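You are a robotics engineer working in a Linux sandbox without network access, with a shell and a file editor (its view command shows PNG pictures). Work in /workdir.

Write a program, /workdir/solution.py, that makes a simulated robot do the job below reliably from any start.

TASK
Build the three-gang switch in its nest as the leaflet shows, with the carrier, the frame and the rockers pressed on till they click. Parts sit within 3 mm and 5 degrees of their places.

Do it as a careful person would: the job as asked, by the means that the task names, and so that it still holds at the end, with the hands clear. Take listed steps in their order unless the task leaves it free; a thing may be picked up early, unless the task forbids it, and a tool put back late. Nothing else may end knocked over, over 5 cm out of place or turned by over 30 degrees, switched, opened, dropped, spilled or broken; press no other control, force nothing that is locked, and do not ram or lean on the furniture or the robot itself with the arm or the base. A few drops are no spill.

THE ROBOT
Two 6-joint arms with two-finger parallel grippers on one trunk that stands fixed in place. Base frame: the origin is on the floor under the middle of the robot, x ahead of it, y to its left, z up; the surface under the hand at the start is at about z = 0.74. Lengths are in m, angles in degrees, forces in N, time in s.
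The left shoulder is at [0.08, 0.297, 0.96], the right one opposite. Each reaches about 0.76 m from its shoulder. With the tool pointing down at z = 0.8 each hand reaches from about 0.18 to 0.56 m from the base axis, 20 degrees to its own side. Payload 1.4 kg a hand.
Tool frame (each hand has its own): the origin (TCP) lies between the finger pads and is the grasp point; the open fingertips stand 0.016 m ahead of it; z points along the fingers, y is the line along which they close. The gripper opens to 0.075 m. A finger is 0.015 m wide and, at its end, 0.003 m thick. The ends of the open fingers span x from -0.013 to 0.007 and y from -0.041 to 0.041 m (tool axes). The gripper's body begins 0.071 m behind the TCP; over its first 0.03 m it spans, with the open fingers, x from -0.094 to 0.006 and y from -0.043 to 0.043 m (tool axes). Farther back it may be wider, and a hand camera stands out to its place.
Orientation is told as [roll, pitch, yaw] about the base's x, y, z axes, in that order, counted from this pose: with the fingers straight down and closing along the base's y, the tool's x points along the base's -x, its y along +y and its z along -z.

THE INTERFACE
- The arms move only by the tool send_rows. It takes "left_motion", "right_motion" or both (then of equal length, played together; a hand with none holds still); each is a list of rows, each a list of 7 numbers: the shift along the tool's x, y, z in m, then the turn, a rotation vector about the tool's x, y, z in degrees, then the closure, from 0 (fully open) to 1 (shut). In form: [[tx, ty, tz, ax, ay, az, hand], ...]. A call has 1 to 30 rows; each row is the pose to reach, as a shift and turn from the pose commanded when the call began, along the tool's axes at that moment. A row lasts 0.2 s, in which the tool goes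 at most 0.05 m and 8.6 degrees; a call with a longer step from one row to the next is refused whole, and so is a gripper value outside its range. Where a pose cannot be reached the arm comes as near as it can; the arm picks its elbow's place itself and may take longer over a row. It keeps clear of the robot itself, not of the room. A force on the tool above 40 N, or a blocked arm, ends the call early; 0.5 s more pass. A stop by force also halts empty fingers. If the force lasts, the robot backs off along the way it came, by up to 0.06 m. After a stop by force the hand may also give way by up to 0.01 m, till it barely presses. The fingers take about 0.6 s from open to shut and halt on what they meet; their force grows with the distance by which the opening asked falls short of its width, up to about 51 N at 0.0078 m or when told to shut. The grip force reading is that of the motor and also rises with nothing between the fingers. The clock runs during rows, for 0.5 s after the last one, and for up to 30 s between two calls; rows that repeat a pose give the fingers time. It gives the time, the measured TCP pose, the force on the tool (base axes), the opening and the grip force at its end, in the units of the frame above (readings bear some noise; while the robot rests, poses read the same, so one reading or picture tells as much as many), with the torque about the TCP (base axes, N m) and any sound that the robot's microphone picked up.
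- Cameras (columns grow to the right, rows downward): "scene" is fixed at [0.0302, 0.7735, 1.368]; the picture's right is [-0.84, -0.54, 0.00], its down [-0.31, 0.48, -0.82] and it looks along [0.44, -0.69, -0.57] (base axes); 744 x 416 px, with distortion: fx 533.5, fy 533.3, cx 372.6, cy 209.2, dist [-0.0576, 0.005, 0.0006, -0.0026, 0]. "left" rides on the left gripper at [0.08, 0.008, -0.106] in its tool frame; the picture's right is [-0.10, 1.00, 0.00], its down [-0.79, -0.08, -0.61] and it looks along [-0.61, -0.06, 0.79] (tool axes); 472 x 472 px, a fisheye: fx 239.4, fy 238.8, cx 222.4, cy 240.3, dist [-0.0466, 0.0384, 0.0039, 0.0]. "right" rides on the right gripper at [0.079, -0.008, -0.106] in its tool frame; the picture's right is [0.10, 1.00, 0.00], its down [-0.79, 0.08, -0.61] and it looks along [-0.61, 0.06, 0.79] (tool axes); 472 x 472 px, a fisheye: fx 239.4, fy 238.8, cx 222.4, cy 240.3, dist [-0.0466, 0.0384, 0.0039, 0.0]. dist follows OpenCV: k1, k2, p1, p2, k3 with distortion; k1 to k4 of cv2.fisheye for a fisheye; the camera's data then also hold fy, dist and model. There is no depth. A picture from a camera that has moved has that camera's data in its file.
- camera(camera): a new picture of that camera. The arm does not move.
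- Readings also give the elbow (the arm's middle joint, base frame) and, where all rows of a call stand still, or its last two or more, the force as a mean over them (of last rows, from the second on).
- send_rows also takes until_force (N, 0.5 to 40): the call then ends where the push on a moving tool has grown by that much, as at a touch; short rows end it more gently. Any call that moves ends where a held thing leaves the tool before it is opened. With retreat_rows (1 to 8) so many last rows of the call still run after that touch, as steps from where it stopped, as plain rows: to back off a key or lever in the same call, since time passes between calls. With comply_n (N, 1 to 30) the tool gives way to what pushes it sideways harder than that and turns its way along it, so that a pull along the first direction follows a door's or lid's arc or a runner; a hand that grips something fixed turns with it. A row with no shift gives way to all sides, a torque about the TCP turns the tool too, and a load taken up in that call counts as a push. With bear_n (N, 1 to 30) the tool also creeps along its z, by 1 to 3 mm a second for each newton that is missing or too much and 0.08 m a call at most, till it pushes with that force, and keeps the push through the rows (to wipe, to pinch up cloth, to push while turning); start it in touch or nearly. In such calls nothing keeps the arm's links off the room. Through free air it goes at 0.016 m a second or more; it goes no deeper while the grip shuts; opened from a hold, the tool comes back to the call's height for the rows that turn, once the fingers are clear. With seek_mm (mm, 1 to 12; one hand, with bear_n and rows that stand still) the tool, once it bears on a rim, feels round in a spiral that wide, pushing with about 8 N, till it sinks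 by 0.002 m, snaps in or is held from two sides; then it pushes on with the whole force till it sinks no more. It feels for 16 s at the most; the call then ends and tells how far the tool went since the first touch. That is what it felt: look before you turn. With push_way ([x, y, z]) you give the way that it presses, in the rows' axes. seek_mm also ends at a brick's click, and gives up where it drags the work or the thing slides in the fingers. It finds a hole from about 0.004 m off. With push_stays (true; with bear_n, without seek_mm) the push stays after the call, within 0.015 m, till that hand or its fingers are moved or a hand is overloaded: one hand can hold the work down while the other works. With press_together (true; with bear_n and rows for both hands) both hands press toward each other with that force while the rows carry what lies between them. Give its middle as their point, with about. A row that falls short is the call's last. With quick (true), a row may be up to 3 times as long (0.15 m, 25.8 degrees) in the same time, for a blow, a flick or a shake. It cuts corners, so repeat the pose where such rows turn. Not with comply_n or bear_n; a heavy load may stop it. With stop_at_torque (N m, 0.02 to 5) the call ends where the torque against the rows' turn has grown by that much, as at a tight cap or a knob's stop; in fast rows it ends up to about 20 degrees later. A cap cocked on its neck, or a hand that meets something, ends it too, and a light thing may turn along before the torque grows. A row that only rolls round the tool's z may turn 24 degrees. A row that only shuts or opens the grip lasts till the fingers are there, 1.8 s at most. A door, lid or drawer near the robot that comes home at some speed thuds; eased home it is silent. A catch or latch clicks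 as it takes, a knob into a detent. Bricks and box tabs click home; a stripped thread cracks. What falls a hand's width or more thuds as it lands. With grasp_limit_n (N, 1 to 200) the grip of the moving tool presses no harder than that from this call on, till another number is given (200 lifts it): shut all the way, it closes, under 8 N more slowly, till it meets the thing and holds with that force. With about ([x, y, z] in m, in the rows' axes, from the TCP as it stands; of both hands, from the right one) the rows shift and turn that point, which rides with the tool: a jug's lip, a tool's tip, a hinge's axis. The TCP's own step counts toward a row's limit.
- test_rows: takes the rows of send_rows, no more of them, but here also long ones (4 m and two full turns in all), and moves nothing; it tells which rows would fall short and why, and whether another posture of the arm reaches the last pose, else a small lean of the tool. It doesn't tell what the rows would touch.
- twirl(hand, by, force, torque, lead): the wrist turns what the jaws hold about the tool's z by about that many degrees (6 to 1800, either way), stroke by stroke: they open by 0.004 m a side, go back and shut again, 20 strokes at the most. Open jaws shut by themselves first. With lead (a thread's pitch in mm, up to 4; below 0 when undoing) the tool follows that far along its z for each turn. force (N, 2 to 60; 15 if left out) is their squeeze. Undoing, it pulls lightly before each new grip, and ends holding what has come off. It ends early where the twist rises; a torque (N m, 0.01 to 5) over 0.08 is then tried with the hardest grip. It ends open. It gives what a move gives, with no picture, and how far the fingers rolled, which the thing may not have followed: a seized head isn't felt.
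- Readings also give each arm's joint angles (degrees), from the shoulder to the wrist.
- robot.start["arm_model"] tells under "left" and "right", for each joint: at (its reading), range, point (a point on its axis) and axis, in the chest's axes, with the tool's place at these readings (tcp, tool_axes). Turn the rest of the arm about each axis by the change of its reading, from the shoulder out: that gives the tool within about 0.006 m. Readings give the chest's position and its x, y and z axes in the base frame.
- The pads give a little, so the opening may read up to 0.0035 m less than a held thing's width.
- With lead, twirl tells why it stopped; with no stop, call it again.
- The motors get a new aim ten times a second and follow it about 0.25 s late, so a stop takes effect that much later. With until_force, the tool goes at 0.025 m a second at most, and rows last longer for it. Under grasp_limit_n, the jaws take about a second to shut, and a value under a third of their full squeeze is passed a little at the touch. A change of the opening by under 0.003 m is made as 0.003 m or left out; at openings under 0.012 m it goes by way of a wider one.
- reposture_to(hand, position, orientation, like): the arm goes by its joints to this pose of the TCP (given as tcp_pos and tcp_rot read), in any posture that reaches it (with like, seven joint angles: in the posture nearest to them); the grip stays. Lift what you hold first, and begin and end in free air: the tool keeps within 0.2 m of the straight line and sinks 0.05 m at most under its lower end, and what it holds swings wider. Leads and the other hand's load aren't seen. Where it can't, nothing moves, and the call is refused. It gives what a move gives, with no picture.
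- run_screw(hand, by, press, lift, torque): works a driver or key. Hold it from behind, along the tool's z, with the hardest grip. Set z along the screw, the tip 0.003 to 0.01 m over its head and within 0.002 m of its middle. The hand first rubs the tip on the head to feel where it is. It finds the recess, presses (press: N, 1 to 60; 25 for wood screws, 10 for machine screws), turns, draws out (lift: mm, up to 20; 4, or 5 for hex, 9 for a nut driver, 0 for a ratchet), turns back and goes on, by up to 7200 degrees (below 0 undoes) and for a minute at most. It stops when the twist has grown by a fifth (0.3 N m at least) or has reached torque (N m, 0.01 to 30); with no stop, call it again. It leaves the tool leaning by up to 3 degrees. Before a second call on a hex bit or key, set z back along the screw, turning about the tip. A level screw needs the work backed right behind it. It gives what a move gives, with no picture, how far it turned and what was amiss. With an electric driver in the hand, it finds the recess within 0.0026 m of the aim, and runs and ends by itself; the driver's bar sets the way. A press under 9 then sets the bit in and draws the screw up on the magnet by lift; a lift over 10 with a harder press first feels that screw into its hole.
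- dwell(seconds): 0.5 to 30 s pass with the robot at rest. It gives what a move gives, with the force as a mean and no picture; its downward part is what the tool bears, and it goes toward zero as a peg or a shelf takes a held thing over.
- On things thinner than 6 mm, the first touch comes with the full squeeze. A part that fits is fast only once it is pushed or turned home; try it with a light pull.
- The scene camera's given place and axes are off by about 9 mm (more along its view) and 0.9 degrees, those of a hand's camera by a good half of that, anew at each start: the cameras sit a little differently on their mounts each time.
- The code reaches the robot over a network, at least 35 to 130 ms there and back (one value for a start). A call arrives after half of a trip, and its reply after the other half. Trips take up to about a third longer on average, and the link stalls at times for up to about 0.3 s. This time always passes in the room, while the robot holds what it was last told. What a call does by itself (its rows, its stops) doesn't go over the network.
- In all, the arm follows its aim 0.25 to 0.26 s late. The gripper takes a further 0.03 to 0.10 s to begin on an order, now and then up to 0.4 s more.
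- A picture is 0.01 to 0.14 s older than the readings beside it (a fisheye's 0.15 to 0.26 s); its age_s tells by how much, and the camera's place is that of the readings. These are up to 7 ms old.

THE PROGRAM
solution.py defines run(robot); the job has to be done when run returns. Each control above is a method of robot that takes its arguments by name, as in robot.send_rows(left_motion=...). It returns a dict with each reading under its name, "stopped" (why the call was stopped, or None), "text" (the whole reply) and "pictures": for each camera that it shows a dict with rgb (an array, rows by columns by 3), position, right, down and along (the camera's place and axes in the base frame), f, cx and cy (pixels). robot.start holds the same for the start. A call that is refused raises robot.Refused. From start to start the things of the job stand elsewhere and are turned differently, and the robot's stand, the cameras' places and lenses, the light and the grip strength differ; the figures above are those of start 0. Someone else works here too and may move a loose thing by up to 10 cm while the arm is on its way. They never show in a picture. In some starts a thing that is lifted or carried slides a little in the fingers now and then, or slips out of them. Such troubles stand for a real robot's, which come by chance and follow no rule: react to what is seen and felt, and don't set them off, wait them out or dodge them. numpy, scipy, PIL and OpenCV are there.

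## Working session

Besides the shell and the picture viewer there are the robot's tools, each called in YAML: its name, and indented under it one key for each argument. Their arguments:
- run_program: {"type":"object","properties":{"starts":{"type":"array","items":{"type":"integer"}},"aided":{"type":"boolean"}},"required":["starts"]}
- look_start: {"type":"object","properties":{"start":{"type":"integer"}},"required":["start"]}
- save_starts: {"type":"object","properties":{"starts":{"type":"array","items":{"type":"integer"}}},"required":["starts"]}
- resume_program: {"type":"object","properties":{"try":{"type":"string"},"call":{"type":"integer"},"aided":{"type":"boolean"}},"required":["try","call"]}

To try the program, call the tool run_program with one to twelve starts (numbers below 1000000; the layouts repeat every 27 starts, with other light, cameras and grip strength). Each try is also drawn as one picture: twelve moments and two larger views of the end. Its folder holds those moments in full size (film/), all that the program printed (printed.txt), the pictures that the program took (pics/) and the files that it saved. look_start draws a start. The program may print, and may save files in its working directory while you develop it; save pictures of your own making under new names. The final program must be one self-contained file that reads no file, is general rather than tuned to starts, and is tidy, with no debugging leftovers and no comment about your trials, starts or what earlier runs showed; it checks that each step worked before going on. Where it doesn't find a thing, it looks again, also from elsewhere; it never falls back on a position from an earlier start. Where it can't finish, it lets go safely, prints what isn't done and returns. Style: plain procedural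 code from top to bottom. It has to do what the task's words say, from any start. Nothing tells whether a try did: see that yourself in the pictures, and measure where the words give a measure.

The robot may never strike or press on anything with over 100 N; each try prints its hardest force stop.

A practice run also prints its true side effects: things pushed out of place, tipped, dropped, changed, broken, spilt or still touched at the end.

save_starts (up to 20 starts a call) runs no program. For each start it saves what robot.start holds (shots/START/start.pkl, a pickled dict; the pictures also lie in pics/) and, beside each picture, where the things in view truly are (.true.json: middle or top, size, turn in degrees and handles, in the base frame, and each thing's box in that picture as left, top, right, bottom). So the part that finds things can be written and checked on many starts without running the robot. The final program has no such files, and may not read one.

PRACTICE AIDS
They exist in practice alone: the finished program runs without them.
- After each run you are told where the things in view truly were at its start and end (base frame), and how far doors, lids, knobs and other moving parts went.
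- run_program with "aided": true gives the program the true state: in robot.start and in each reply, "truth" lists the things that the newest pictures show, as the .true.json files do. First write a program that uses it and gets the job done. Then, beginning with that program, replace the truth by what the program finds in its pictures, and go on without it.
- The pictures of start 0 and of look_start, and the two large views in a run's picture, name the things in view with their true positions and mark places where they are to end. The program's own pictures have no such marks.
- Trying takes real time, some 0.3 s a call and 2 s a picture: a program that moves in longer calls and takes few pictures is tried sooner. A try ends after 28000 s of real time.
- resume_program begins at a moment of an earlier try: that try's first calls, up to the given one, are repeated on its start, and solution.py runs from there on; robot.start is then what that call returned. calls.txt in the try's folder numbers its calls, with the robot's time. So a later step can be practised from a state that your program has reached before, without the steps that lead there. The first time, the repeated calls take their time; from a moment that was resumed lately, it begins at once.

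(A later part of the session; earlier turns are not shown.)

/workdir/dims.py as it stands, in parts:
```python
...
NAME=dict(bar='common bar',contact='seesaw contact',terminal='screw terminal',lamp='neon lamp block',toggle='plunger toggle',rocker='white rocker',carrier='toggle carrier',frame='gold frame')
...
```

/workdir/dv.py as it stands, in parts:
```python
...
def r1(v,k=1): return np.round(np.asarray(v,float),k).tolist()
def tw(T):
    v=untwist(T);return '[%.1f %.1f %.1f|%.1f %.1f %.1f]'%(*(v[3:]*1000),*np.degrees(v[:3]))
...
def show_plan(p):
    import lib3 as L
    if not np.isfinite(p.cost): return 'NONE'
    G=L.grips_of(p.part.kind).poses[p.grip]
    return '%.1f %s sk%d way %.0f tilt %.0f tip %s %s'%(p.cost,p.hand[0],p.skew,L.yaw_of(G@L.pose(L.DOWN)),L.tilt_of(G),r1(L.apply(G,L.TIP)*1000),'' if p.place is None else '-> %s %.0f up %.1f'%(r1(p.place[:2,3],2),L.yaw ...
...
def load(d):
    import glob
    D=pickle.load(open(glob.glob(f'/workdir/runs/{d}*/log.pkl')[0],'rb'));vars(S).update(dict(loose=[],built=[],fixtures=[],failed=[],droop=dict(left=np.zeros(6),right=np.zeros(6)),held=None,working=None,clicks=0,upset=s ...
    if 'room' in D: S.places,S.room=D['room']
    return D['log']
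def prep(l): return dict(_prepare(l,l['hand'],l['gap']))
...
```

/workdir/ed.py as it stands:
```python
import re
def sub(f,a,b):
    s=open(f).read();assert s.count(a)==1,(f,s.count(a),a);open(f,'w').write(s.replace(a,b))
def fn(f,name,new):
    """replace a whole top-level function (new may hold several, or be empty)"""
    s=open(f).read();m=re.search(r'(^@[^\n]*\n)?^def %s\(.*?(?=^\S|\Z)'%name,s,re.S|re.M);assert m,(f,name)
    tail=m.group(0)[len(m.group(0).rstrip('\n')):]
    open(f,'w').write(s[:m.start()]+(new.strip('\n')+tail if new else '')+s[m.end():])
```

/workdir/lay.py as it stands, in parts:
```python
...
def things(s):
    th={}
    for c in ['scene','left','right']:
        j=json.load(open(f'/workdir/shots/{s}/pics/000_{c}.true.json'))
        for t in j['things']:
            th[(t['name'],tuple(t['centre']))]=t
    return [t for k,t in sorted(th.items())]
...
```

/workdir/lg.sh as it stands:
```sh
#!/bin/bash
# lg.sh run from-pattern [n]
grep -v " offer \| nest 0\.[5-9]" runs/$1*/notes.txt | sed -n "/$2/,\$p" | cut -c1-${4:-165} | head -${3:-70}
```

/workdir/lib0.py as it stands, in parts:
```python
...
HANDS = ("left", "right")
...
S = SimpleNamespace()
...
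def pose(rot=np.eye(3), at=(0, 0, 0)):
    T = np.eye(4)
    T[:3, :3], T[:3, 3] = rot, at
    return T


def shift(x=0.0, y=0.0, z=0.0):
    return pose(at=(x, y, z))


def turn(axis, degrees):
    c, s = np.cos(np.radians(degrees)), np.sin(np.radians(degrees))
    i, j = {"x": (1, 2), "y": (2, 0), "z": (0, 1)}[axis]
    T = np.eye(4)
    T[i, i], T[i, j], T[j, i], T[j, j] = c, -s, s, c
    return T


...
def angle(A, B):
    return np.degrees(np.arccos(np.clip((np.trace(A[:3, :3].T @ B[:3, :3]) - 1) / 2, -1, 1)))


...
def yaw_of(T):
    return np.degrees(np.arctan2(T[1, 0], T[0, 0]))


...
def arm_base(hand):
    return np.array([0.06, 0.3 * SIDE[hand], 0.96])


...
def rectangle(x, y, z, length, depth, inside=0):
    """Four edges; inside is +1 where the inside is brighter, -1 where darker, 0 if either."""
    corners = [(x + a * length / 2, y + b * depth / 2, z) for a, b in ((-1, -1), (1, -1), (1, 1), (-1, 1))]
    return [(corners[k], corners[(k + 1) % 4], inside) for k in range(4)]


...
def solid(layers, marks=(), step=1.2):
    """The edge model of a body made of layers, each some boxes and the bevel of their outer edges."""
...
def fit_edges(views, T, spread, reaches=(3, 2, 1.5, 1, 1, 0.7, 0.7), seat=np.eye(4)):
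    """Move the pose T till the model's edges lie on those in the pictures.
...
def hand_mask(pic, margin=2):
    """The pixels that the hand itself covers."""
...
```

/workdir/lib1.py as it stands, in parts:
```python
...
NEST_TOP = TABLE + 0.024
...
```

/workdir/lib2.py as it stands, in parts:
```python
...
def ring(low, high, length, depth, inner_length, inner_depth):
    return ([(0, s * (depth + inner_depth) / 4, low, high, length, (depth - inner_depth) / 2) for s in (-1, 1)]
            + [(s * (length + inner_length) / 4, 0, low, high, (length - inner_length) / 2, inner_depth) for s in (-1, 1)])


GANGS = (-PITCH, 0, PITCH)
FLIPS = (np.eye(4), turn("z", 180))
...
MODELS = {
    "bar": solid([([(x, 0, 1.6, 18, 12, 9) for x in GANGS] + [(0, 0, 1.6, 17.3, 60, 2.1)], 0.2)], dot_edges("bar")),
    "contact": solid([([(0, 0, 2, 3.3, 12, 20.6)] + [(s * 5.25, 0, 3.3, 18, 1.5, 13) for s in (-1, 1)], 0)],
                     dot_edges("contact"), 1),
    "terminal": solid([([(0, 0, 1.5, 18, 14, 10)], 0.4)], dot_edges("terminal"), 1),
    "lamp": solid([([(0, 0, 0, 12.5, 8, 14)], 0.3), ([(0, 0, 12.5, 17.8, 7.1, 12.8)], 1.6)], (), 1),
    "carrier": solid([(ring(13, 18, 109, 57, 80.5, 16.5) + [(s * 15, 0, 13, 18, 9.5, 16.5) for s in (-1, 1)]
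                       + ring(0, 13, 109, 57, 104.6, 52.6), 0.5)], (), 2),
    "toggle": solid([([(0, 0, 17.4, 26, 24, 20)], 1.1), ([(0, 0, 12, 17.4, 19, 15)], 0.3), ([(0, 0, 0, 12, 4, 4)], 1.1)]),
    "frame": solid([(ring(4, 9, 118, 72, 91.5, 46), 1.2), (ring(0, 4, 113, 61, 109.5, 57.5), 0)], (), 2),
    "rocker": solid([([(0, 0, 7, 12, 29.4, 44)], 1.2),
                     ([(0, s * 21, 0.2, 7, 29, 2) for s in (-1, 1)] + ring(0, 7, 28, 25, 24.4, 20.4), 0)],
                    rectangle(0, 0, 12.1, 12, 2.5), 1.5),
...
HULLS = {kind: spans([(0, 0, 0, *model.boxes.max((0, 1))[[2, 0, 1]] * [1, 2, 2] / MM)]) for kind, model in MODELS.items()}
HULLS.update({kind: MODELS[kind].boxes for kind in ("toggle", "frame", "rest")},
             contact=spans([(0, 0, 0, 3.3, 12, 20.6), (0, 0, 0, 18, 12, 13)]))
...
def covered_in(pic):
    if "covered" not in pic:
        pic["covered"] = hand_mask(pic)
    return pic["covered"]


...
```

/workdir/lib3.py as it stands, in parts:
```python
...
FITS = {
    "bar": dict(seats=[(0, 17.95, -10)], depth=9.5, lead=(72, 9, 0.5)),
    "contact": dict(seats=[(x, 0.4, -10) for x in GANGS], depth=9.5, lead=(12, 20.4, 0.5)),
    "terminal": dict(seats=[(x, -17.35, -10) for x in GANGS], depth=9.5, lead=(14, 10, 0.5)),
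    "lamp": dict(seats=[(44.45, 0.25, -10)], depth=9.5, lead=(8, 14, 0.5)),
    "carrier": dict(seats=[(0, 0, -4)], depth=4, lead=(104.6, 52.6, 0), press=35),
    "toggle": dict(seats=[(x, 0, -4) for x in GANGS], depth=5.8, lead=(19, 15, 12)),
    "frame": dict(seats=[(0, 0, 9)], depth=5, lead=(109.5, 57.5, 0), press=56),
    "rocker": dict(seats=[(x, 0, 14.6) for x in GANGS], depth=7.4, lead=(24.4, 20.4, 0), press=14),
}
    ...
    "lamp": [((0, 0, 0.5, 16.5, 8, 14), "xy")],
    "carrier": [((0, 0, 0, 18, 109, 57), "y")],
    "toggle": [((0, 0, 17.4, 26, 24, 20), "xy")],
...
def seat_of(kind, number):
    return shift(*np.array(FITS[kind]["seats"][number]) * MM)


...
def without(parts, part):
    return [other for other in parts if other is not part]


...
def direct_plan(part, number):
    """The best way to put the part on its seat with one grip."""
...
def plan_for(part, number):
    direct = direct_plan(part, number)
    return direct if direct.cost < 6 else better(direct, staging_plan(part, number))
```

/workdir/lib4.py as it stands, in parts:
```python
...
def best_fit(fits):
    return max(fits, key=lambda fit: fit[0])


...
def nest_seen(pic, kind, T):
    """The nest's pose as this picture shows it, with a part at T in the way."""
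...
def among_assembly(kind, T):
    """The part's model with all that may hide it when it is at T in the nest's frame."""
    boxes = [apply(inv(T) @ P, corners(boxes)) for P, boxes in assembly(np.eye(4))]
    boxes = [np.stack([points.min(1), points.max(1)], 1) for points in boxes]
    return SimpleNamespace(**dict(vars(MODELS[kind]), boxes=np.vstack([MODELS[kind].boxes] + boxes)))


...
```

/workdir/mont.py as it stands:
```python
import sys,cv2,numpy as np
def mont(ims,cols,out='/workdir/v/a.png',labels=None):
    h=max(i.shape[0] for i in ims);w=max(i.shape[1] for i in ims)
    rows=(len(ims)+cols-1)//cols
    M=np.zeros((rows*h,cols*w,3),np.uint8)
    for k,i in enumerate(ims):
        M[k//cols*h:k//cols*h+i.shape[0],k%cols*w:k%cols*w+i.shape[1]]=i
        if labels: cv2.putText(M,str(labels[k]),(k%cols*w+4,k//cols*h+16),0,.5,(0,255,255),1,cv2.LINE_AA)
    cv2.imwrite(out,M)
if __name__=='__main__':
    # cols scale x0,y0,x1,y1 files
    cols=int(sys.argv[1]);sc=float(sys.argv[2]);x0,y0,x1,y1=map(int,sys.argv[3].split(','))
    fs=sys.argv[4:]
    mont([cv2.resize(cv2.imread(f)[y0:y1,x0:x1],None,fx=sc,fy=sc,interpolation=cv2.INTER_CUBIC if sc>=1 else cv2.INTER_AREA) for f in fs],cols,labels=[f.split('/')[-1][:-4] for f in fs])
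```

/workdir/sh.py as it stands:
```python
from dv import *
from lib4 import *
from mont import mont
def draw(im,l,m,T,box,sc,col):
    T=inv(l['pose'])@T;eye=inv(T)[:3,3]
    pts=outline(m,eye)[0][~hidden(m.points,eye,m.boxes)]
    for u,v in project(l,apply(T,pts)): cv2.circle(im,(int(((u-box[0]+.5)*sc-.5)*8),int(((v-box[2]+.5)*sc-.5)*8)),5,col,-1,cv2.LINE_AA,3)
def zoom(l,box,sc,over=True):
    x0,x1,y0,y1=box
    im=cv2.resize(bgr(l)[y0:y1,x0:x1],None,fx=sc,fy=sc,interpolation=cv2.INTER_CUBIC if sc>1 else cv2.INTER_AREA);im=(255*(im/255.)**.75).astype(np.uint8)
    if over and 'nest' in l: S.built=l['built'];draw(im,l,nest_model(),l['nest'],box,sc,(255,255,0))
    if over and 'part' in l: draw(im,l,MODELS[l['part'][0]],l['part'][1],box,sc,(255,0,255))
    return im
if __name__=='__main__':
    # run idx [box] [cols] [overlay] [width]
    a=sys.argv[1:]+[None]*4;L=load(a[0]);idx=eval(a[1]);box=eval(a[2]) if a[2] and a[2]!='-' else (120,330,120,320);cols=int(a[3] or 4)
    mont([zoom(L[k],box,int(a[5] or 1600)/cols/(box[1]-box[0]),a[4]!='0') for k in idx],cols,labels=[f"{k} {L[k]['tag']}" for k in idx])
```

View /workdir/v/a.png

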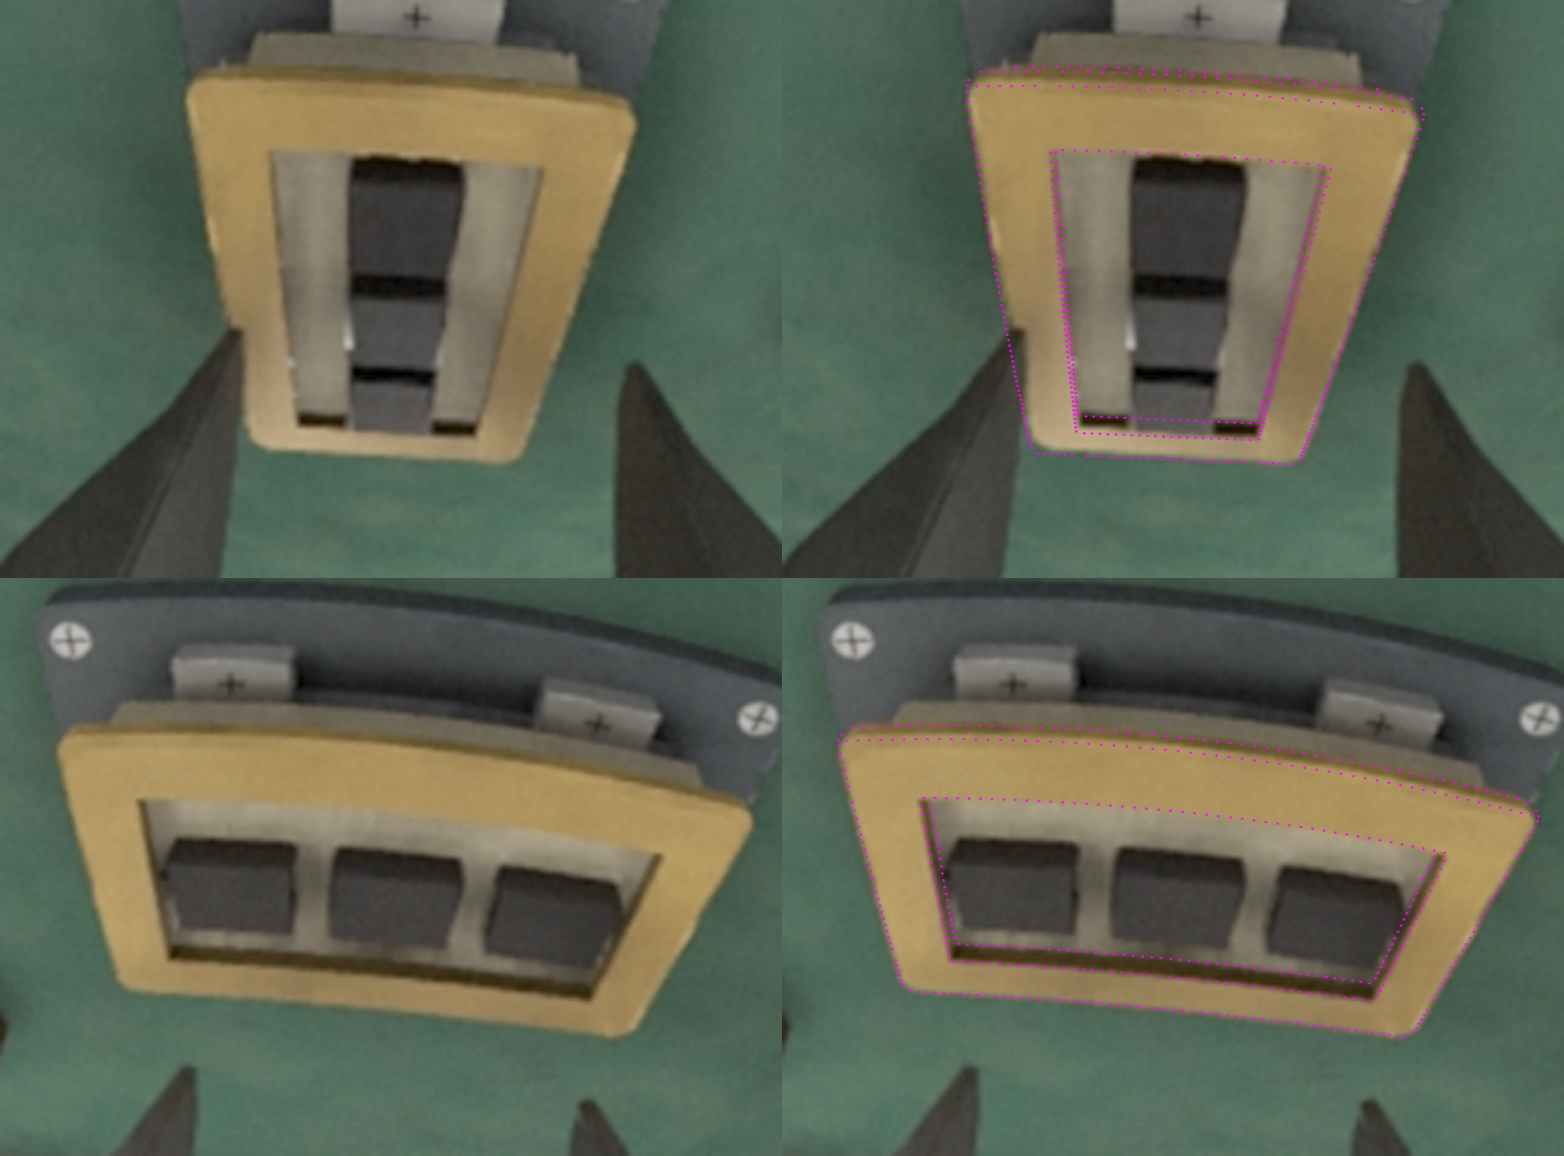

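```bash
cd /workdir; cat > t31.py <<'E'
from sh import *
import lib2
np.seterr(all='ignore')
V={k:[] for k in('carrier','toggle','frame','rocker')}
for run in('036_start83','036_start85','036_start86','030_start81'):
    L=load(run);built=list(S.built)
    for l in L:
        if 'nest' in l and l['tag'] in('nest_view','height_over_seat','press_home'):
            n=len(l['built'])
            if n>=len(built): continue
            kind,number=built[n]
            if kind in V and (run!='030_start81' or l['tag']!='press_home'):
                p=prep(l);p['pose']=inv(l['nest'])@l['pose'];S.built=l['built']
                cov=hand_mask(p);V[kind].append((p,cov,number,list(l['built']),run))
print({k:len(v) for k,v in V.items()})
B=dict(
 frame=(dict(z=10.5,L=118,D=72,l=91.5,d=46,t=5,b=1.2),lambda p:solid([(ring(9-p['t'],9,p['L'],p['D'],p['l'],p['d']),p['b'])],(),2)),
 rocker=(dict(z=15.5,L=29.4,D=44,t=5,b=1.2,ml=12,md=2.5),lambda p:solid([([(0,0,12-p['t'],12,p['L'],p['D'])],p['b']),([(0,s*21,0.2,12-p['t'],29,2) for s in(-1,1)]+ring(0,12-p['t'],28,25,24.4,20.4),0)],rectangle(0,0,12.1,p['ml'],p['md']),1.5)),
 carrier=(dict(z=-4,L=109,D=57,l=80.5,d=16.5,t=5,w=9.5,b=.5),lambda p:solid([(ring(18-p['t'],18,p['L'],p['D'],p['l'],p['d'])+[(s*15,0,18-p['t'],18,p['w'],p['d']) for s in(-1,1)]+ring(0,18-p['t'],p['L'],p['D'],104.6,52.6),p['b'])],(),2)),
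 toggle=(dict(z=-4,L=24,D=20,h=17.4,b=1.1),lambda p:solid([([(0,0,p['h'],26,p['L'],p['D'])],p['b']),([(0,0,12,p['h'],19,15)],0.3),([(0,0,0,12,4,4)],1.1)])))
for kind,(p0,mk) in B.items():
    def ev(p,show=False):
        MODELS[kind]=mk(p);t=[]
        for pic,cov,number,built,run in V[kind]:
            S.built=built;T=shift(seat_of(kind,number)[0,3],0,p['z']*MM)
            U,s=fit_edges([(pic,pic['pose'],among_assembly(kind,T),cov)],T,(.05,.05,.05,.08,.08,.08),(1,.7,.7));t.append(s)
            if show:
                U,s2=fit_edges([(pic,pic['pose'],among_assembly(kind,T),cov)],T,(2,2,2,3,3,3),(2,1.5,1,1,.7,.7));print('   ',run[-2:],'%.2f %.2f'%(s,s2),tw(inv(T)@U))
        return np.mean(t)
    best=b0=ev(p0)
    for st in(1,.5,.5,.25,.12):
        for n in p0:
            for sg in(1,-1):
                for _ in range(4):
                    q=dict(p0);q[n]+=sg*st
                    if q[n]<0 and n!='z': break
                    s=ev(q)
                    if s>best+.0015: best=s;p0=q
                    else: break
    print(kind,'%.2f %.2f'%(b0,best),{a:round(b,2) for a,b in p0.items()},flush=True);ev(p0,True)
E
python t31.py
```

```text
{'carrier': 6, 'toggle': 14, 'frame': 2, 'rocker': 6}
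frame 0.64 0.78 {'z': 10.0, 'L': 118, 'D': 71.62, 'l': 91.0, 'd': 45.75, 't': 6, 'b': 1.2}
    83 0.73 0.86 [0.1 -0.3 -0.4|-1.5 -0.5 0.5]
    83 0.84 0.85 [0.2 0.1 0.3|-0.0 0.3 0.2]
rocker 0.68 0.74 {'z': 15.87, 'L': 28.15, 'D': 43.88, 't': 6.5, 'b': 1.45, 'ml': 12, 'md': 2.5}
    83 0.75 0.81 [-1.4 -0.1 -0.9|-1.0 1.2 0.7]
    83 0.58 0.84 [0.5 -3.9 3.0|-0.3 0.5 -0.0]
    83 0.73 0.86 [-1.6 -0.1 -0.8|-1.3 1.7 1.0]
    83 0.71 0.89 [0.2 -2.2 1.8|0.0 0.0 1.3]
    83 0.92 0.95 [-0.3 0.0 0.1|-0.6 -0.7 -0.3]
    83 0.74 0.89 [-0.0 1.1 -2.2|1.5 1.1 0.6]
carrier 0.77 0.81 {'z': -3.62, 'L': 109, 'D': 57, 'l': 79.5, 'd': 16.25, 't': 4.88, 'w': 9.75, 'b': 0.25}
    83 0.78 0.82 [-0.0 -0.6 -0.3|-0.1 -0.1 0.1]
    83 0.86 0.89 [-0.3 -0.2 -0.1|0.3 -0.0 0.1]
    85 0.81 0.85 [0.3 -0.5 -0.2|0.2 -0.1 0.0]
    85 0.83 0.84 [-0.0 -0.3 -0.0|-0.0 -0.0 -0.1]
    86 0.79 0.81 [0.0 0.3 -0.1|-0.2 -0.1 -0.2]
    86 0.79 0.84 [-0.4 0.4 0.0|-0.1 0.1 -0.1]
toggle 0.77 0.82 {'z': -4, 'L': 23.75, 'D': 19.5, 'h': 17.4, 'b': 1.1}
    83 0.78 0.89 [-0.1 -0.1 0.5|0.7 0.3 -0.2]
    83 0.87 0.95 [-0.4 -0.3 0.3|-0.4 0.2 0.4]
    83 0.87 0.94 [-1.2 -0.1 0.4|-0.1 0.7 0.7]
    83 0.94 0.97 [-0.2 -0.0 -0.3|-0.5 0.1 0.3]
    83 0.80 0.86 [-0.5 -0.2 1.0|-0.4 0.0 0.4]
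    83 0.88 0.91 [0.1 -0.4 0.7|-0.2 0.1 0.3]
    85 0.83 0.89 [0.2 -0.1 -0.1|-0.1 -1.0 -0.9]
    85 0.89 0.93 [0.3 0.2 -0.5|-0.9 -0.2 -0.3]
    85 0.81 0.90 [-0.1 -0.2 0.1|0.4 -0.7 0.6]
    85 0.79 0.95 [0.4 0.1 0.1|-0.6 0.1 0.3]
    85 0.71 0.84 [0.4 -0.4 0.1|0.2 -0.1 -0.3]
    85 0.84 0.86 [-0.2 -0.3 0.0|-0.7 0.1 0.0]
    86 0.78 0.80 [0.5 -0.1 -0.1|-0.5 -0.8 -1.1]
    86 0.71 0.93 [0.4 1.5 -1.2|-1.5 0.0 -0.7]
```

```bash
cd /workdir; python - <<'E'
from ed import *
sub('lib2.py','''solid([(ring(13, 18, 109, 57, 80.5, 16.5) + [(s * 15, 0, 13, 18, 9.5, 16.5) for s in (-1, 1)]
                       + ring(0, 13, 109, 57, 104.6, 52.6), 0.5)], (), 2),''','''solid([(ring(13, 18, 109, 57, 79.75, 16.25) + [(s * 15, 0, 13, 18, 10.25, 16.25) for s in (-1, 1)]
                       + ring(0, 13, 109, 57, 104.6, 52.6), 0.3)], (), 2),''')
sub('lib2.py','solid([([(0, 0, 17.4, 26, 24, 20)], 1.1)','solid([([(0, 0, 17.4, 26, 23.8, 19.7)], 1.1)')
sub('lib2.py','solid([(ring(4, 9, 118, 72, 91.5, 46), 1.2), (ring(0, 4, 113, 61, 109.5, 57.5), 0)], (), 2)','solid([(ring(3.4, 9, 118, 71.7, 91, 45.8), 1.2), (ring(0, 3.4, 113, 61, 109.5, 57.5), 0)], (), 2)')
sub('lib2.py','''solid([([(0, 0, 7, 12, 29.4, 44)], 1.2),
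                     ([(0, s * 21, 0.2, 7, 29, 2) for s in (-1, 1)] + ring(0, 7, 28, 25, 24.4, 20.4), 0)],''','''solid([([(0, 0, 6, 12, 28.7, 44)], 1.3),
                     ([(0, s * 21, 0.2, 6, 28.4, 2) for s in (-1, 1)] + ring(0, 6, 28, 25, 24.4, 20.4), 0)],''')
sub('lib3.py','seats=[(0, 0, 9)], depth=5,','seats=[(0, 0, 10.2)], depth=3.8,')
sub('lib3.py','seats=[(x, 0, 14.6) for x in GANGS], depth=7.4','seats=[(x, 0, 15.8) for x in GANGS], depth=6.2')
E
cat > t32.py <<'E'
from sh import *
np.seterr(all='ignore');QUIET[0]=True
for run in('036_start83','036_start85','036_start86','030_start81'):
    L=load(run);built=list(S.built)+[('frame',0)]
    for i,l in enumerate(L):
        if l['tag']=='put_on' and 'part' in l and l['part'][0] in eval(sys.argv[1]):
            kind,T=l['part'];p=prep(l);S.built=l['built'];number=built[len(l['built'])][1]
            nest=nest_seen(p,kind,T);seat=nest@seat_of(kind,number)
            if angle(seat,T)>90: seat=seat@FLIPS[1]
            p['pose']=inv(seat)@p['pose'];T=inv(seat)@T
            fits=[]
            for d in(-3,0,3):
                sight=T[:3,3]-p['pose'][:3,3];U=shift(*sight/norm(sight)*d*MM)@T
                fits.append(fit_edges([(p,p['pose'],MODELS[kind],covered_in(p))],U,(2,2,2,3,3,3),(3,2,1.5,1,1,.7,.7))[::-1])
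            s,U=best_fit(fits)
            print(run[-2:],i,kind,tw(T),'->',tw(U),'%.2f'%s,[n for n in l['notes'] if 'snap' in n][:1] and 'SNAP')
E
python t32.py "('frame','carrier','rocker')"
```

```text
83 108 carrier [0.7 0.9 12.7|0.2 -1.3 0.1] -> [0.4 0.1 12.3|0.2 -1.1 0.1] 0.84 []
83 109 carrier [0.7 0.5 1.9|-0.2 0.1 -0.1] -> [0.0 -0.1 1.5|-0.2 0.8 0.0] 0.81 SNAP
83 144 frame [0.9 -0.5 18.9|0.3 0.0 0.1] -> [0.6 -1.2 19.3|0.3 0.3 0.1] 0.66 []
83 145 frame [0.1 0.2 -0.3|-0.3 -0.9 -0.3] -> [-0.2 -0.2 0.2|-0.3 -0.7 -0.4] 0.68 SNAP
83 151 rocker [-4.0 3.3 6.1|1.6 1.1 -0.0] -> [-4.9 3.6 7.7|2.2 2.4 1.8] 0.65 []
83 152 rocker [-1.0 -0.4 1.0|-0.6 0.7 -0.4] -> [-1.2 0.2 1.9|-0.2 2.2 0.4] 0.60 SNAP
83 158 rocker [-1.6 1.2 13.5|0.8 0.9 0.2] -> [-0.4 1.8 13.3|1.0 0.9 0.7] 0.75 []
83 159 rocker [-1.4 0.1 2.3|-0.0 0.3 -0.1] -> [0.3 0.4 1.8|0.4 0.2 0.4] 0.79 SNAP
83 165 rocker [-0.3 0.7 16.1|-0.2 0.2 -0.0] -> [-0.4 1.2 16.4|0.0 0.1 -0.3] 0.85 []
83 166 rocker [0.4 3.7 5.8|0.9 -0.1 0.6] -> [0.2 4.1 5.9|0.8 -1.8 0.2] 0.63 []
83 167 rocker [-0.5 -0.6 1.3|0.5 -0.0 -0.1] -> [0.2 -0.4 2.7|-0.4 -0.1 -0.4] 0.65 SNAP
85 146 carrier [-3.4 -2.4 9.7|0.0 3.3 0.2] -> [-2.2 -2.3 9.6|0.3 2.8 0.3] 0.86 []
85 147 carrier [-0.4 -1.0 1.0|0.1 -1.3 -0.2] -> [0.6 -0.8 1.4|0.3 -0.7 -0.0] 0.85 SNAP
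85 174 frame [1.0 -0.5 16.5|0.7 -0.3 0.1] -> [2.0 -0.6 17.9|1.7 -0.2 0.3] 0.77 []
85 175 frame [1.3 -3.3 2.0|-0.9 -0.9 0.3] -> [1.7 -3.2 3.8|-1.0 -0.2 0.8] 0.67 []
85 176 frame [2.7 -0.1 1.2|-0.2 -0.6 0.5] -> [3.2 -0.0 3.1|-0.4 0.3 1.1] 0.67 []
86 102 carrier [-1.7 -1.3 14.2|-0.0 1.6 0.2] -> [-2.1 -0.7 13.9|-0.1 1.4 0.2] 0.82 []
86 103 carrier [-0.0 -1.3 2.2|-0.4 -0.9 -0.2] -> [-0.3 -0.6 2.1|-0.5 -1.4 -0.2] 0.80 []
86 104 carrier [0.1 -0.6 3.1|-0.9 -1.7 -0.5] -> [-0.1 -0.0 3.1|-1.0 -2.2 -0.6] 0.80 []
86 105 carrier [0.4 0.0 1.7|-0.6 -0.1 -0.0] -> [0.3 0.7 1.5|-0.6 -0.6 -0.0] 0.81 SNAP
```

```bash
cd /workdir; cat lay.py; cat t13.py | head -30; python - <<'E'
import sys;sys.path.insert(0,'/workdir')
from lay import *
import numpy as np
for s in range(27):
    o=[]
    for t in things(s).values() if isinstance(things(s),dict) else things(s):
        pass
    if s==0: print(things(s) if isinstance(things(s),dict) and 0 else str(things(s))[:900])
E
```

```text
import json,glob,pickle,numpy as np
def things(s):
    th={}
    for c in ['scene','left','right']:
        j=json.load(open(f'/workdir/shots/{s}/pics/000_{c}.true.json'))
        for t in j['things']:
            th[(t['name'],tuple(t['centre']))]=t
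    return [t for k,t in sorted(th.items())]
if __name__=='__main__':
  for s in list(range(31))+[54,55,1000,2000]:
    th=things(s)
    d=[(min(np.hypot(t['centre'][0]-.06,t['centre'][1]-y) for y in (.3,-.3)),t['name'].split()[-1]) for t in th]
    d.sort(reverse=True)
    f=[t for t in th if t['name']=='gold frame'][0]
    print(s,len(th),' '.join(f'{n}:{a:.3f}' for a,n in d[:5]),'| min %.2f'%d[-1][0],'| frame',f['centre'],f['tilt'],f['foot_top_z'], [ (t['name'],t['tilt'],t['foot_top_z']) for t in th if t['name']!='gold frame' and (t['tilt'] or t['foot_top_z'][0]!=0.74)])
from lib3 import *
from dev import *
from lay import things
from dims import NAME
import time
K={v:k for k,v in NAME.items()}
def setup(s,nest):
    S.nest=shift(*nest,NEST_TOP)@turn('z',-90);S.fixtures=[];S.built=[]
    S.loose=[SimpleNamespace(kind=K[t['name']],pose=shift(*t['centre'][:2],TABLE)@turn('z',t['yaw'])) for t in things(s) if t['name'] in K]
def desc(kind,g):
    if g is None: return None
    G=grips_of(kind).poses[g];return 'way %.0f tilt %.0f tip %s'%(yaw_of(G@pose(DOWN)),tilt_of(G),r1(apply(G,TIP)/MM))
if __name__=='__main__':
  for s,n in((18,(.518,.03)),):
    setup(s,n)
    for kind in FITS:
        for number in range(len(FITS[kind]['seats'])):
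            t=time.time();part=[p for p in S.loose if p.kind==kind][0]
            c,h,g,seat=direct_plan(part,number);c2,h2,g2=ideal_plan(kind,number)
            print(kind,number,'%.1f'%c,h,desc(kind,g),'| %.1f'%c2,h2,desc(kind,g2),'%.1fs'%(time.time()-t))
            S.loose=[p for p in S.loose if p is not part];S.built.append((kind,number))
[{'name': 'common bar', 'centre': [0.653, 0.076, 0.749], 'size': [0.072, 0.009, 0.018], 'yaw': 15.0, 'tilt': 0, 'foot_top_z': [0.74, 0.758]}, {'name': 'frame rest', 'centre': [0.508, -0.32, 0.747], 'size': [0.076, 0.116, 0.014], 'yaw': -90.0, 'tilt': 0, 'foot_top_z': [0.74, 0.754], 'box': [230, 236, 286, 293]}, {'name': 'gold frame', 'centre': [0.41, -0.134, 0.744], 'size': [0.118, 0.072, 0.009], 'yaw': 74.0, 'tilt': 0, 'foot_top_z': [0.74, 0.749], 'box': [330, 212, 390, 264]}, {'name': 'neon lamp block', 'centre': [0.644, 0.028, 0.749], 'size': [0.008, 0.014, 0.018], 'yaw': 40.0, 'tilt': 0, 'foot_top_z': [0.74, 0.758]}, {'name': 'plunger toggle', 'centre': [0.378, -0.369, 0.753], 'size': [0.024, 0.02, 0.026], 'yaw': 17.0, 'tilt': 0, 'foot_top_z': [0.74, 0.766], 'box': [242, 195, 256, 213]}, {'name': 'plunger toggle', 'centre': [0.542, -0.225, 0.753], 'size': [0.024, 0.02, 0.026], 'yaw':
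```

```bash
cd /workdir; cat > t33.py <<'E'
from dv import *
from lib4 import *
from lay import things
from dims import NAME
import time
K={v:k for k,v in NAME.items()}
ORDER=[(k,n) for k in FITS for n in (0,2,1)[:COUNTS[k]]]
def setup(s,kind):
    th=things(s);S.failed=[];S.fixtures=[];S.loose=[]
    S.built=[b for b in ORDER[:ORDER.index((kind,0))]];done={b[0] for b in S.built}
    for t in th:
        T=shift(*t['centre'][:2],t['foot_top_z'][0])@turn('z',t['yaw'])
        if t['name']=='frame rest': S.fixtures.append(SimpleNamespace(kind='rest',pose=T@turn('z',90)))
        elif 'holder' in t['name'] or 'rack' in t['name']: S.fixtures.append(SimpleNamespace(kind='holder',pose=T@turn('z',90*(t['size'][0]<t['size'][1]))))
        elif 'housing' in t['name']: S.nest=shift(*t['centre'][:2],NEST_TOP)@turn('z',-90)
        elif t['name'] in K and K[t['name']] not in done: S.loose.append(SimpleNamespace(kind=K[t['name']],pose=T,upright=True,tilt=t['tilt']))
def rel(p):
    h=min(HANDS,key=lambda h:norm((p.pose[:3,3]-arm_base(h))[:2]));o=(p.pose[:3,3]-arm_base(h))[:2]
    return '%s d%.3f rel %3.0f'%(r1(p.pose[:2,3],2),norm(o),(yaw_of(p.pose)-np.degrees(np.arctan2(o[1],o[0]))+90)%180-90)
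if __name__=='__main__':
  load('036_start83');kind=sys.argv[1];lim=float(sys.argv[3])
  for s in eval(sys.argv[2]):
    S.nest=shift(.518,.03,NEST_TOP)@turn('z',-90);setup(s,kind)
    for p,number in zip([p for p in S.loose if p.kind==kind],(0,2,1)):
        plan=direct_plan(p,number) if len(sys.argv)>4 else plan_for(p,number)
        if plan.cost>lim or plan.skew or plan.place is not None: print(s,rel(p),show_plan(plan),flush=True)
        S.built.append((kind,number));S.loose=without(S.loose,p)
E
python - <<'E'
import sys;sys.path.insert(0,'/workdir')
from lay import *
print(sorted({t['name'] for s in range(27) for t in things(s)}))
E
python t33.py carrier "range(27)" 0
```

```text
['common bar', 'frame rest', 'gold frame', 'neon lamp block', 'plunger toggle', 'screw terminal', 'seesaw contact', 'toggle carrier', 'white rocker']
0 [0.37, 0.03] d0.409 rel -74 2.4 l sk0 way 0 tilt 18 tip [0.0, 0.0, 10.5] 
1 [0.28, 0.25] d0.228 rel  73 2.4 l sk0 way 0 tilt 18 tip [0.0, 0.0, 10.5] 
2 [0.55, 0.41] d0.505 rel -51 2.4 l sk0 way 0 tilt 18 tip [0.0, 0.0, 10.5] 
3 [0.67, 0.53] d0.656 rel -83 11.3 l sk36 way 0 tilt 51 tip [-48.4, 0.0, 9.0] -> [0.52, 0.22] -45 up 1.0
4 [0.55, 0.29] d0.493 rel  70 2.4 l sk0 way 0 tilt 18 tip [0.0, 0.0, 10.5] 
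5 [0.62, 0.39] d0.563 rel  33 2.7 l sk0 way 180 tilt 21 tip [0.0, 0.0, 10.5] 
6 [0.48, 0.49] d0.461 rel -49 2.4 l sk0 way 180 tilt 18 tip [0.0, 0.0, 10.5] 
7 [0.52, 0.45] d0.485 rel -38 2.4 l sk0 way 0 tilt 18 tip [0.0, 0.0, 10.5] 
8 [0.55, 0.42] d0.504 rel  -8 2.4 l sk0 way 0 tilt 18 tip [0.0, 0.0, 10.5] 
9 [0.37, 0.39] d0.323 rel -81 2.4 l sk0 way 0 tilt 18 tip [0.0, 0.0, 10.5] 
10 [0.66, 0.13] d0.627 rel -83 10.4 l sk36 way 0 tilt 33 tip [-56.5, 0.0, 6.0] 
11 [0.62, 0.24] d0.560 rel  -0 2.5 l sk0 way 180 tilt 21 tip [0.0, 0.0, 10.5] 
12 [0.37, 0.01] d0.422 rel -23 2.3 l sk0 way 180 tilt 18 tip [0.0, 0.0, 10.5] 
13 [0.42, 0.49] d0.406 rel -68 2.4 l sk0 way 0 tilt 18 tip [0.0, 0.0, 10.5] 
14 [0.64, 0.19] d0.587 rel  78 7.6 l sk-24 way 180 tilt 24 tip [56.5, -0.0, 6.0] 
15 [0.43, 0.38] d0.382 rel   9 2.3 l sk0 way 180 tilt 18 tip [0.0, 0.0, 10.5] 
16 [0.32, 0.31] d0.257 rel  70 2.4 l sk0 way 180 tilt 18 tip [0.0, 0.0, 10.5] 
17 [0.53, 0.18] d0.485 rel  25 2.4 l sk0 way 180 tilt 18 tip [0.0, 0.0, 10.5] 
18 [0.4, 0.18] d0.360 rel -66 2.3 l sk0 way 0 tilt 18 tip [0.0, 0.0, 10.5] 
19 [0.36, 0.13] d0.342 rel  25 2.3 l sk0 way 0 tilt 18 tip [0.0, 0.0, 10.5] 
20 [0.54, 0.45] d0.502 rel -32 2.4 l sk0 way 180 tilt 18 tip [0.0, 0.0, 10.5] 
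21 [0.67, 0.25] d0.608 rel  63 6.9 l sk-12 way 180 tilt 39 tip [8.1, -0.0, 12.0] 
22 [0.53, 0.27] d0.475 rel   1 2.4 l sk0 way 0 tilt 18 tip [0.0, 0.0, 10.5] 
23 [0.62, 0.37] d0.560 rel   9 2.5 l sk0 way 180 tilt 21 tip [0.0, 0.0, 10.5] 
24 [0.6, 0.3] d0.544 rel   7 2.5 l sk0 way 180 tilt 21 tip [0.0, 0.0, 10.5] 
25 [0.53, 0.38] d0.480 rel  51 2.4 l sk0 way 180 tilt 18 tip [0.0, 0.0, 10.5] 
26 [0.4, 0.22] d0.347 rel   9 2.3 l sk0 way 0 tilt 18 tip [0.0, 0.0, 10.5] 
```

```bash
cd /workdir; python - <<'E'
from ed import *
sub('lib3.py','''"carrier": [((0, 0, 0, 18, 109, 57), "y")],''','''"carrier": [((0, 0, 0, 18, 109, 57), "y"), ((0, 0, 13, 18, 40.25, 16.25), "x")],''')
sub('lib2.py','''for kind in ("toggle", "frame", "rest")},''','''for kind in ("carrier", "toggle", "frame", "rest")},''')
E
python t33.py carrier "[3,10,14,21,0,2,5]" 0; python t33.py toggle "range(27)" 6
```

```text
3 [0.67, 0.53] d0.656 rel -83 9.5 l sk0 way 90 tilt 48 tip [0.0, 6.8, 16.5] -> [0.52, 0.22] -45 up 1.0
10 [0.66, 0.13] d0.627 rel -83 8.7 l sk0 way 90 tilt 39 tip [0.0, 3.4, 16.5] -> [0.36, 0.06] -75 up 1.0
14 [0.64, 0.19] d0.587 rel  78 7.6 l sk-24 way 180 tilt 24 tip [56.5, -0.0, 6.0] 
21 [0.67, 0.25] d0.608 rel  63 6.9 l sk-12 way 180 tilt 39 tip [8.1, -0.0, 12.0] 
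0 [0.37, 0.03] d0.409 rel -74 2.4 l sk0 way 0 tilt 18 tip [0.0, 0.0, 10.5] 
2 [0.55, 0.41] d0.505 rel -51 2.4 l sk0 way 0 tilt 18 tip [0.0, 0.0, 10.5] 
5 [0.62, 0.39] d0.563 rel  33 2.7 l sk0 way 180 tilt 21 tip [0.0, 0.0, 10.5] 
3 [0.55, -0.02] d0.567 rel -36 5.5 l sk-12 way 0 tilt 27 tip [9.3, 0.0, 23.0] 
5 [0.68, 0.0] d0.687 rel -78 11.5 l sk-24 way -90 tilt 48 tip [-0.0, 0.0, 24.5] 
5 [0.71, -0.17] d0.662 rel -51 9.7 r sk24 way 180 tilt 45 tip [0.0, -0.0, 23.0] 
6 [0.66, -0.25] d0.600 rel  82 8.6 r sk-36 way 0 tilt 36 tip [0.0, 0.0, 23.0] 
7 [0.73, -0.03] d0.724 rel -78 12.4 r sk0 way -90 tilt 57 tip [0.0, 4.0, 18.5] -> [0.3, 0.0] -150 up 1.0
9 [0.6, -0.19] d0.554 rel -82 6.0 r sk12 way 180 tilt 33 tip [-4.7, 0.0, 23.0] 
12 [0.7, -0.23] d0.641 rel  56 8.8 r sk-24 way 180 tilt 42 tip [0.0, 0.0, 23.0] 
16 [0.74, -0.24] d0.678 rel  85 10.0 r sk0 way 90 tilt 48 tip [-0.0, 0.0, 20.0] -> [0.4, 0.06] -30 up 1.0
17 [0.69, -0.2] d0.641 rel  53 8.5 r sk-24 way 0 tilt 39 tip [0.0, 0.0, 23.0] 
18 [0.65, -0.01] d0.656 rel  -9 6.1 r sk0 way 0 tilt 39 tip [0.0, 0.0, 23.0] 
19 [0.68, -0.09] d0.657 rel -63 7.0 r sk0 way 90 tilt 45 tip [0.0, 4.0, 23.0] 
19 [0.71, 0.09] d0.679 rel -89 10.1 l sk0 way 90 tilt 48 tip [-0.0, 0.0, 20.0] -> [0.4, 0.08] -75 up 1.0
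20 [0.71, -0.01] d0.710 rel -57 12.2 r sk-12 way 90 tilt 57 tip [-0.0, -4.0, 18.5] -> [0.4, 0.06] -75 up 1.0
21 [0.69, 0.04] d0.683 rel -73 12.5 l sk-24 way -90 tilt 51 tip [-0.0, -4.0, 21.5] -> [0.4, 0.06] 15 up 1.0
23 [0.69, -0.14] d0.649 rel  59 9.6 r sk-24 way 180 tilt 45 tip [0.0, -0.0, 23.0] 
26 [0.68, -0.01] d0.680 rel   4 7.5 r sk0 way 180 tilt 45 tip [0.0, -0.0, 23.0] 
```

```bash
cd /workdir; ./lg.sh 036_start86 "done carrier0" 120 135 | grep -v "miss\|held 0\|== held"
```

```text
== done carrier0 call 332 t 785
336/109 rests [0.51, 0.41, 0.37, 0.35, 0.46, 0.4]
336/109 close toggle 0.47 [0.682, 0.009] up 1.0 [0.005, -0.003, -0.0]
336/109 PLAN toggle 0 NONE
365/123 SURVEY []
367/124 close toggle 0.64 [0.609, -0.368] up 1.0 [0.0, -0.001, -0.0]
367/124 PLAN toggle 0 7.5 r sk0 way 180 tilt 45 tip [0.0, -0.0, 23.0] 
370/125 pre 0.56 [-0.5 -1.1 -2.1|0.2 -0.2 -0.4]
374/125 off [0.3, -0.1, -0.2] jump [0.0, 0.0, 0.0] w -0.8
375/126 shut 0.60 [0.3 0.1 1.1|-0.0 0.1 0.0]
388/130 after [0.77, 0.64, 0.63, 0.23, 0.29, 0.29, 0.24] warm 0.00 [0.1 -0.1 -0.6|0.0 0.5 -0.2]
388/130 RESULT toggle 0 -0.6 0
== done toggle0 call 388 t 902
392/132 rests [0.51, 0.6, 0.46, 0.45, 0.52, 0.49]
392/132 close toggle 0.56 [0.72, -0.161] up 0.4 [0.011, 0.003, 0.0]
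392/132 PLAN toggle 2 8.6 r sk-12 way -90 tilt -12 tip [0.0, 0.0, 20.0] -> [0.4, 0.19] 165 up 0.4
394/133 pre 0.53 [9.4 -4.8 5.9|0.0 -4.3 1.9]
401/133 off [1.6, 0.3, 0.3] jump [0.1, 0.1, 0.1] w -0.6
402/134 shut 0.63 [1.5 -1.0 -2.2|-0.0 0.0 -0.0]
407/135 laid [-3.6 -11.1 0.7|-0.9 0.3 0.5]
416/137 rests [0.37, 0.48, 0.43, 0.4, 0.38, 0.64]
416/137 close toggle 0.64 [0.404, 0.183] up -1.0 [0.007, 0.024, 0.006]
416/137 PLAN toggle 2 17.9 r sk12 way 90 tilt -126 tip [-0.0, 0.0, 18.5] -> [0.3, -0.21] -165 up 0.0
420/138 pre 0.66 [-1.3 5.0 -2.3|0.0 -0.1 -0.6]
427/138 off [1.3, -0.7, -0.6] jump [-0.5, 0.3, 0.1] w -0.9
428/139 shut 0.62 [0.1 -0.1 0.4|-0.0 -0.0 0.1]
433/140 laid [-4.8 -1.8 -2.4|-0.2 -0.4 0.7]
440/142 rests [0.31, 0.42, 0.45, 0.52, 0.59, 0.38]
440/142 close toggle 0.55 [0.304, -0.216] up 0.0 [-0.001, -0.001, -0.0]
440/142 PLAN toggle 2 9.5 l sk0 way -90 tilt 120 tip [0.0, 0.0, 24.5] -> [0.33, 0.19] -45 up 0.4
444/143 pre 0.55 [-4.5 -3.8 13.3|0.1 -2.4 -0.1]
452/143 off [1.6, 0.7, 0.3] jump [-0.4, -0.2, -0.0] w -0.9
453/144 shut 0.44 [-2.9 -0.2 1.3|0.0 0.0 -0.0]
458/145 laid [5.4 -1.4 -1.6|-0.6 -0.4 -0.8]
465/147 rests [0.33, 0.58, 0.45, 0.48, 0.46, 0.41]
465/147 close toggle 0.54 [0.342, 0.195] up 0.4 [-0.006, -0.005, -0.0]
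465/147 PLAN toggle 2 4.6 l sk0 way 90 tilt 30 tip [0.0, 0.0, 21.5] 
468/148 pre 0.46 [-0.2 -1.8 -3.7|-0.1 0.3 -0.1]
472/150 rests [0.33, 0.59, 0.46, 0.48, 0.46, 0.4]
472/150 close toggle 0.55 [0.336, 0.19] up 0.4 [-0.0, -0.001, 0.0]
472/150 PLAN toggle 2 6.1 l sk0 way 90 tilt 30 tip [0.0, 0.0, 21.5] 
475/151 pre 0.45 [-0.8 -1.3 -2.6|-0.1 1.2 -0.5]
479/153 rests [0.32, 0.56, 0.46, 0.45, 0.47, 0.39]
479/153 close toggle 0.52 [0.336, 0.188] up 0.4 [-0.0, -0.0, 0.0]
479/153 PLAN toggle 2 6.2 l sk0 way 90 tilt 57 tip [0.0, 4.0, 21.5] -> [0.4, 0.15] -15 up 0.4
482/154 pre 0.70 [-0.4 -0.6 -1.9|-0.1 -0.4 0.1]
487/154 off [1.3, -0.5, 0.9] jump [1.1, 0.2, 0.2] w 0.3
488/155 shut 0.65 [-0.4 1.2 0.1|-0.1 -0.0 0.1]
492/156 laid [3.7 1.4 1.4|0.4 -0.4 -0.5]
499/158 rests [0.38, 0.64, 0.51, 0.51, 0.52, 0.49]
499/158 close toggle 0.60 [0.404, 0.161] up 0.4 [0.001, -0.0, -0.0]
499/158 PLAN toggle 2 6.2 l sk0 way 90 tilt 51 tip [0.0, 0.0, 18.5] -> [0.4, 0.15] -15 up 0.4
502/159 pre 0.59 [-0.3 -0.4 -1.5|-0.1 -0.3 0.1]
506/159 off [0.7, 0.7, -0.1] jump [-0.2, -0.7, -0.4] w -0.9
507/160 shut 0.58 [0.7 0.1 0.2|-0.0 -0.0 -0.0]
511/161 laid [2.8 0.8 1.8|0.2 0.1 -0.7]
518/163 rests [0.36, 0.63, 0.49, 0.51, 0.52, 0.47]
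518/163 close toggle 0.59 [0.403, 0.161] up 0.4 [0.001, -0.0, -0.0]
518/163 PLAN toggle 2 6.2 l sk0 way 90 tilt 51 tip [0.0, 0.0, 18.5] -> [0.4, 0.15] -15 up 0.4
521/164 pre 0.60 [-0.0 -0.6 -1.7|-0.1 -1.8 0.9]
525/164 off [-0.9, -0.3, -0.1] jump [0.1, -0.1, 0.1] w -0.9
526/165 shut 0.61 [-0.2 -0.1 -0.1|0.0 -0.0 -0.0]
530/166 laid [3.8 0.7 2.5|0.4 -0.1 -0.8]
537/168 rests [0.36, 0.64, 0.5, 0.51, 0.53, 0.48]
537/168 close toggle 0.60 [0.404, 0.161] up 0.4 [0.001, 0.0, -0.0]
537/168 PLAN toggle 2 6.2 l sk0 way 90 tilt 51 tip [0.0, 0.0, 18.5] -> [0.4, 0.15] -15 up 0.4
540/169 pre 0.60 [0.1 -0.7 -1.9|-0.1 -1.2 0.6]
544/169 off [0.8, -0.3, 0.9] jump [0.0, -0.1, 0.1] w -0.9
545/170 shut 0.61 [-0.6 0.4 -0.1|-0.0 0.1 0.0]
549/171 laid [3.0 -0.2 1.2|0.1 -0.1 -0.8]
556/173 rests [0.37, 0.62, 0.48, 0.49, 0.51, 0.46]
556/173 close toggle 0.58 [0.403, 0.16] up 0.4 [0.002, 0.001, -0.0]
556/173 PLAN toggle 2 6.2 l sk0 way 90 tilt 51 tip [0.0, 0.0, 18.5] -> [0.4, 0.15] -15 up 0.4
559/174 pre 0.60 [0.1 -0.5 -1.6|-0.1 -3.6 1.8]
563/174 off [-0.2, -0.7, 0.8] jump [0.1, 0.1, 0.0] w -0.9
564/175 shut 0.61 [-0.1 0.4 0.0|-0.0 0.0 0.0]
568/176 laid [3.1 1.0 1.4|0.2 -0.3 -0.6]
```

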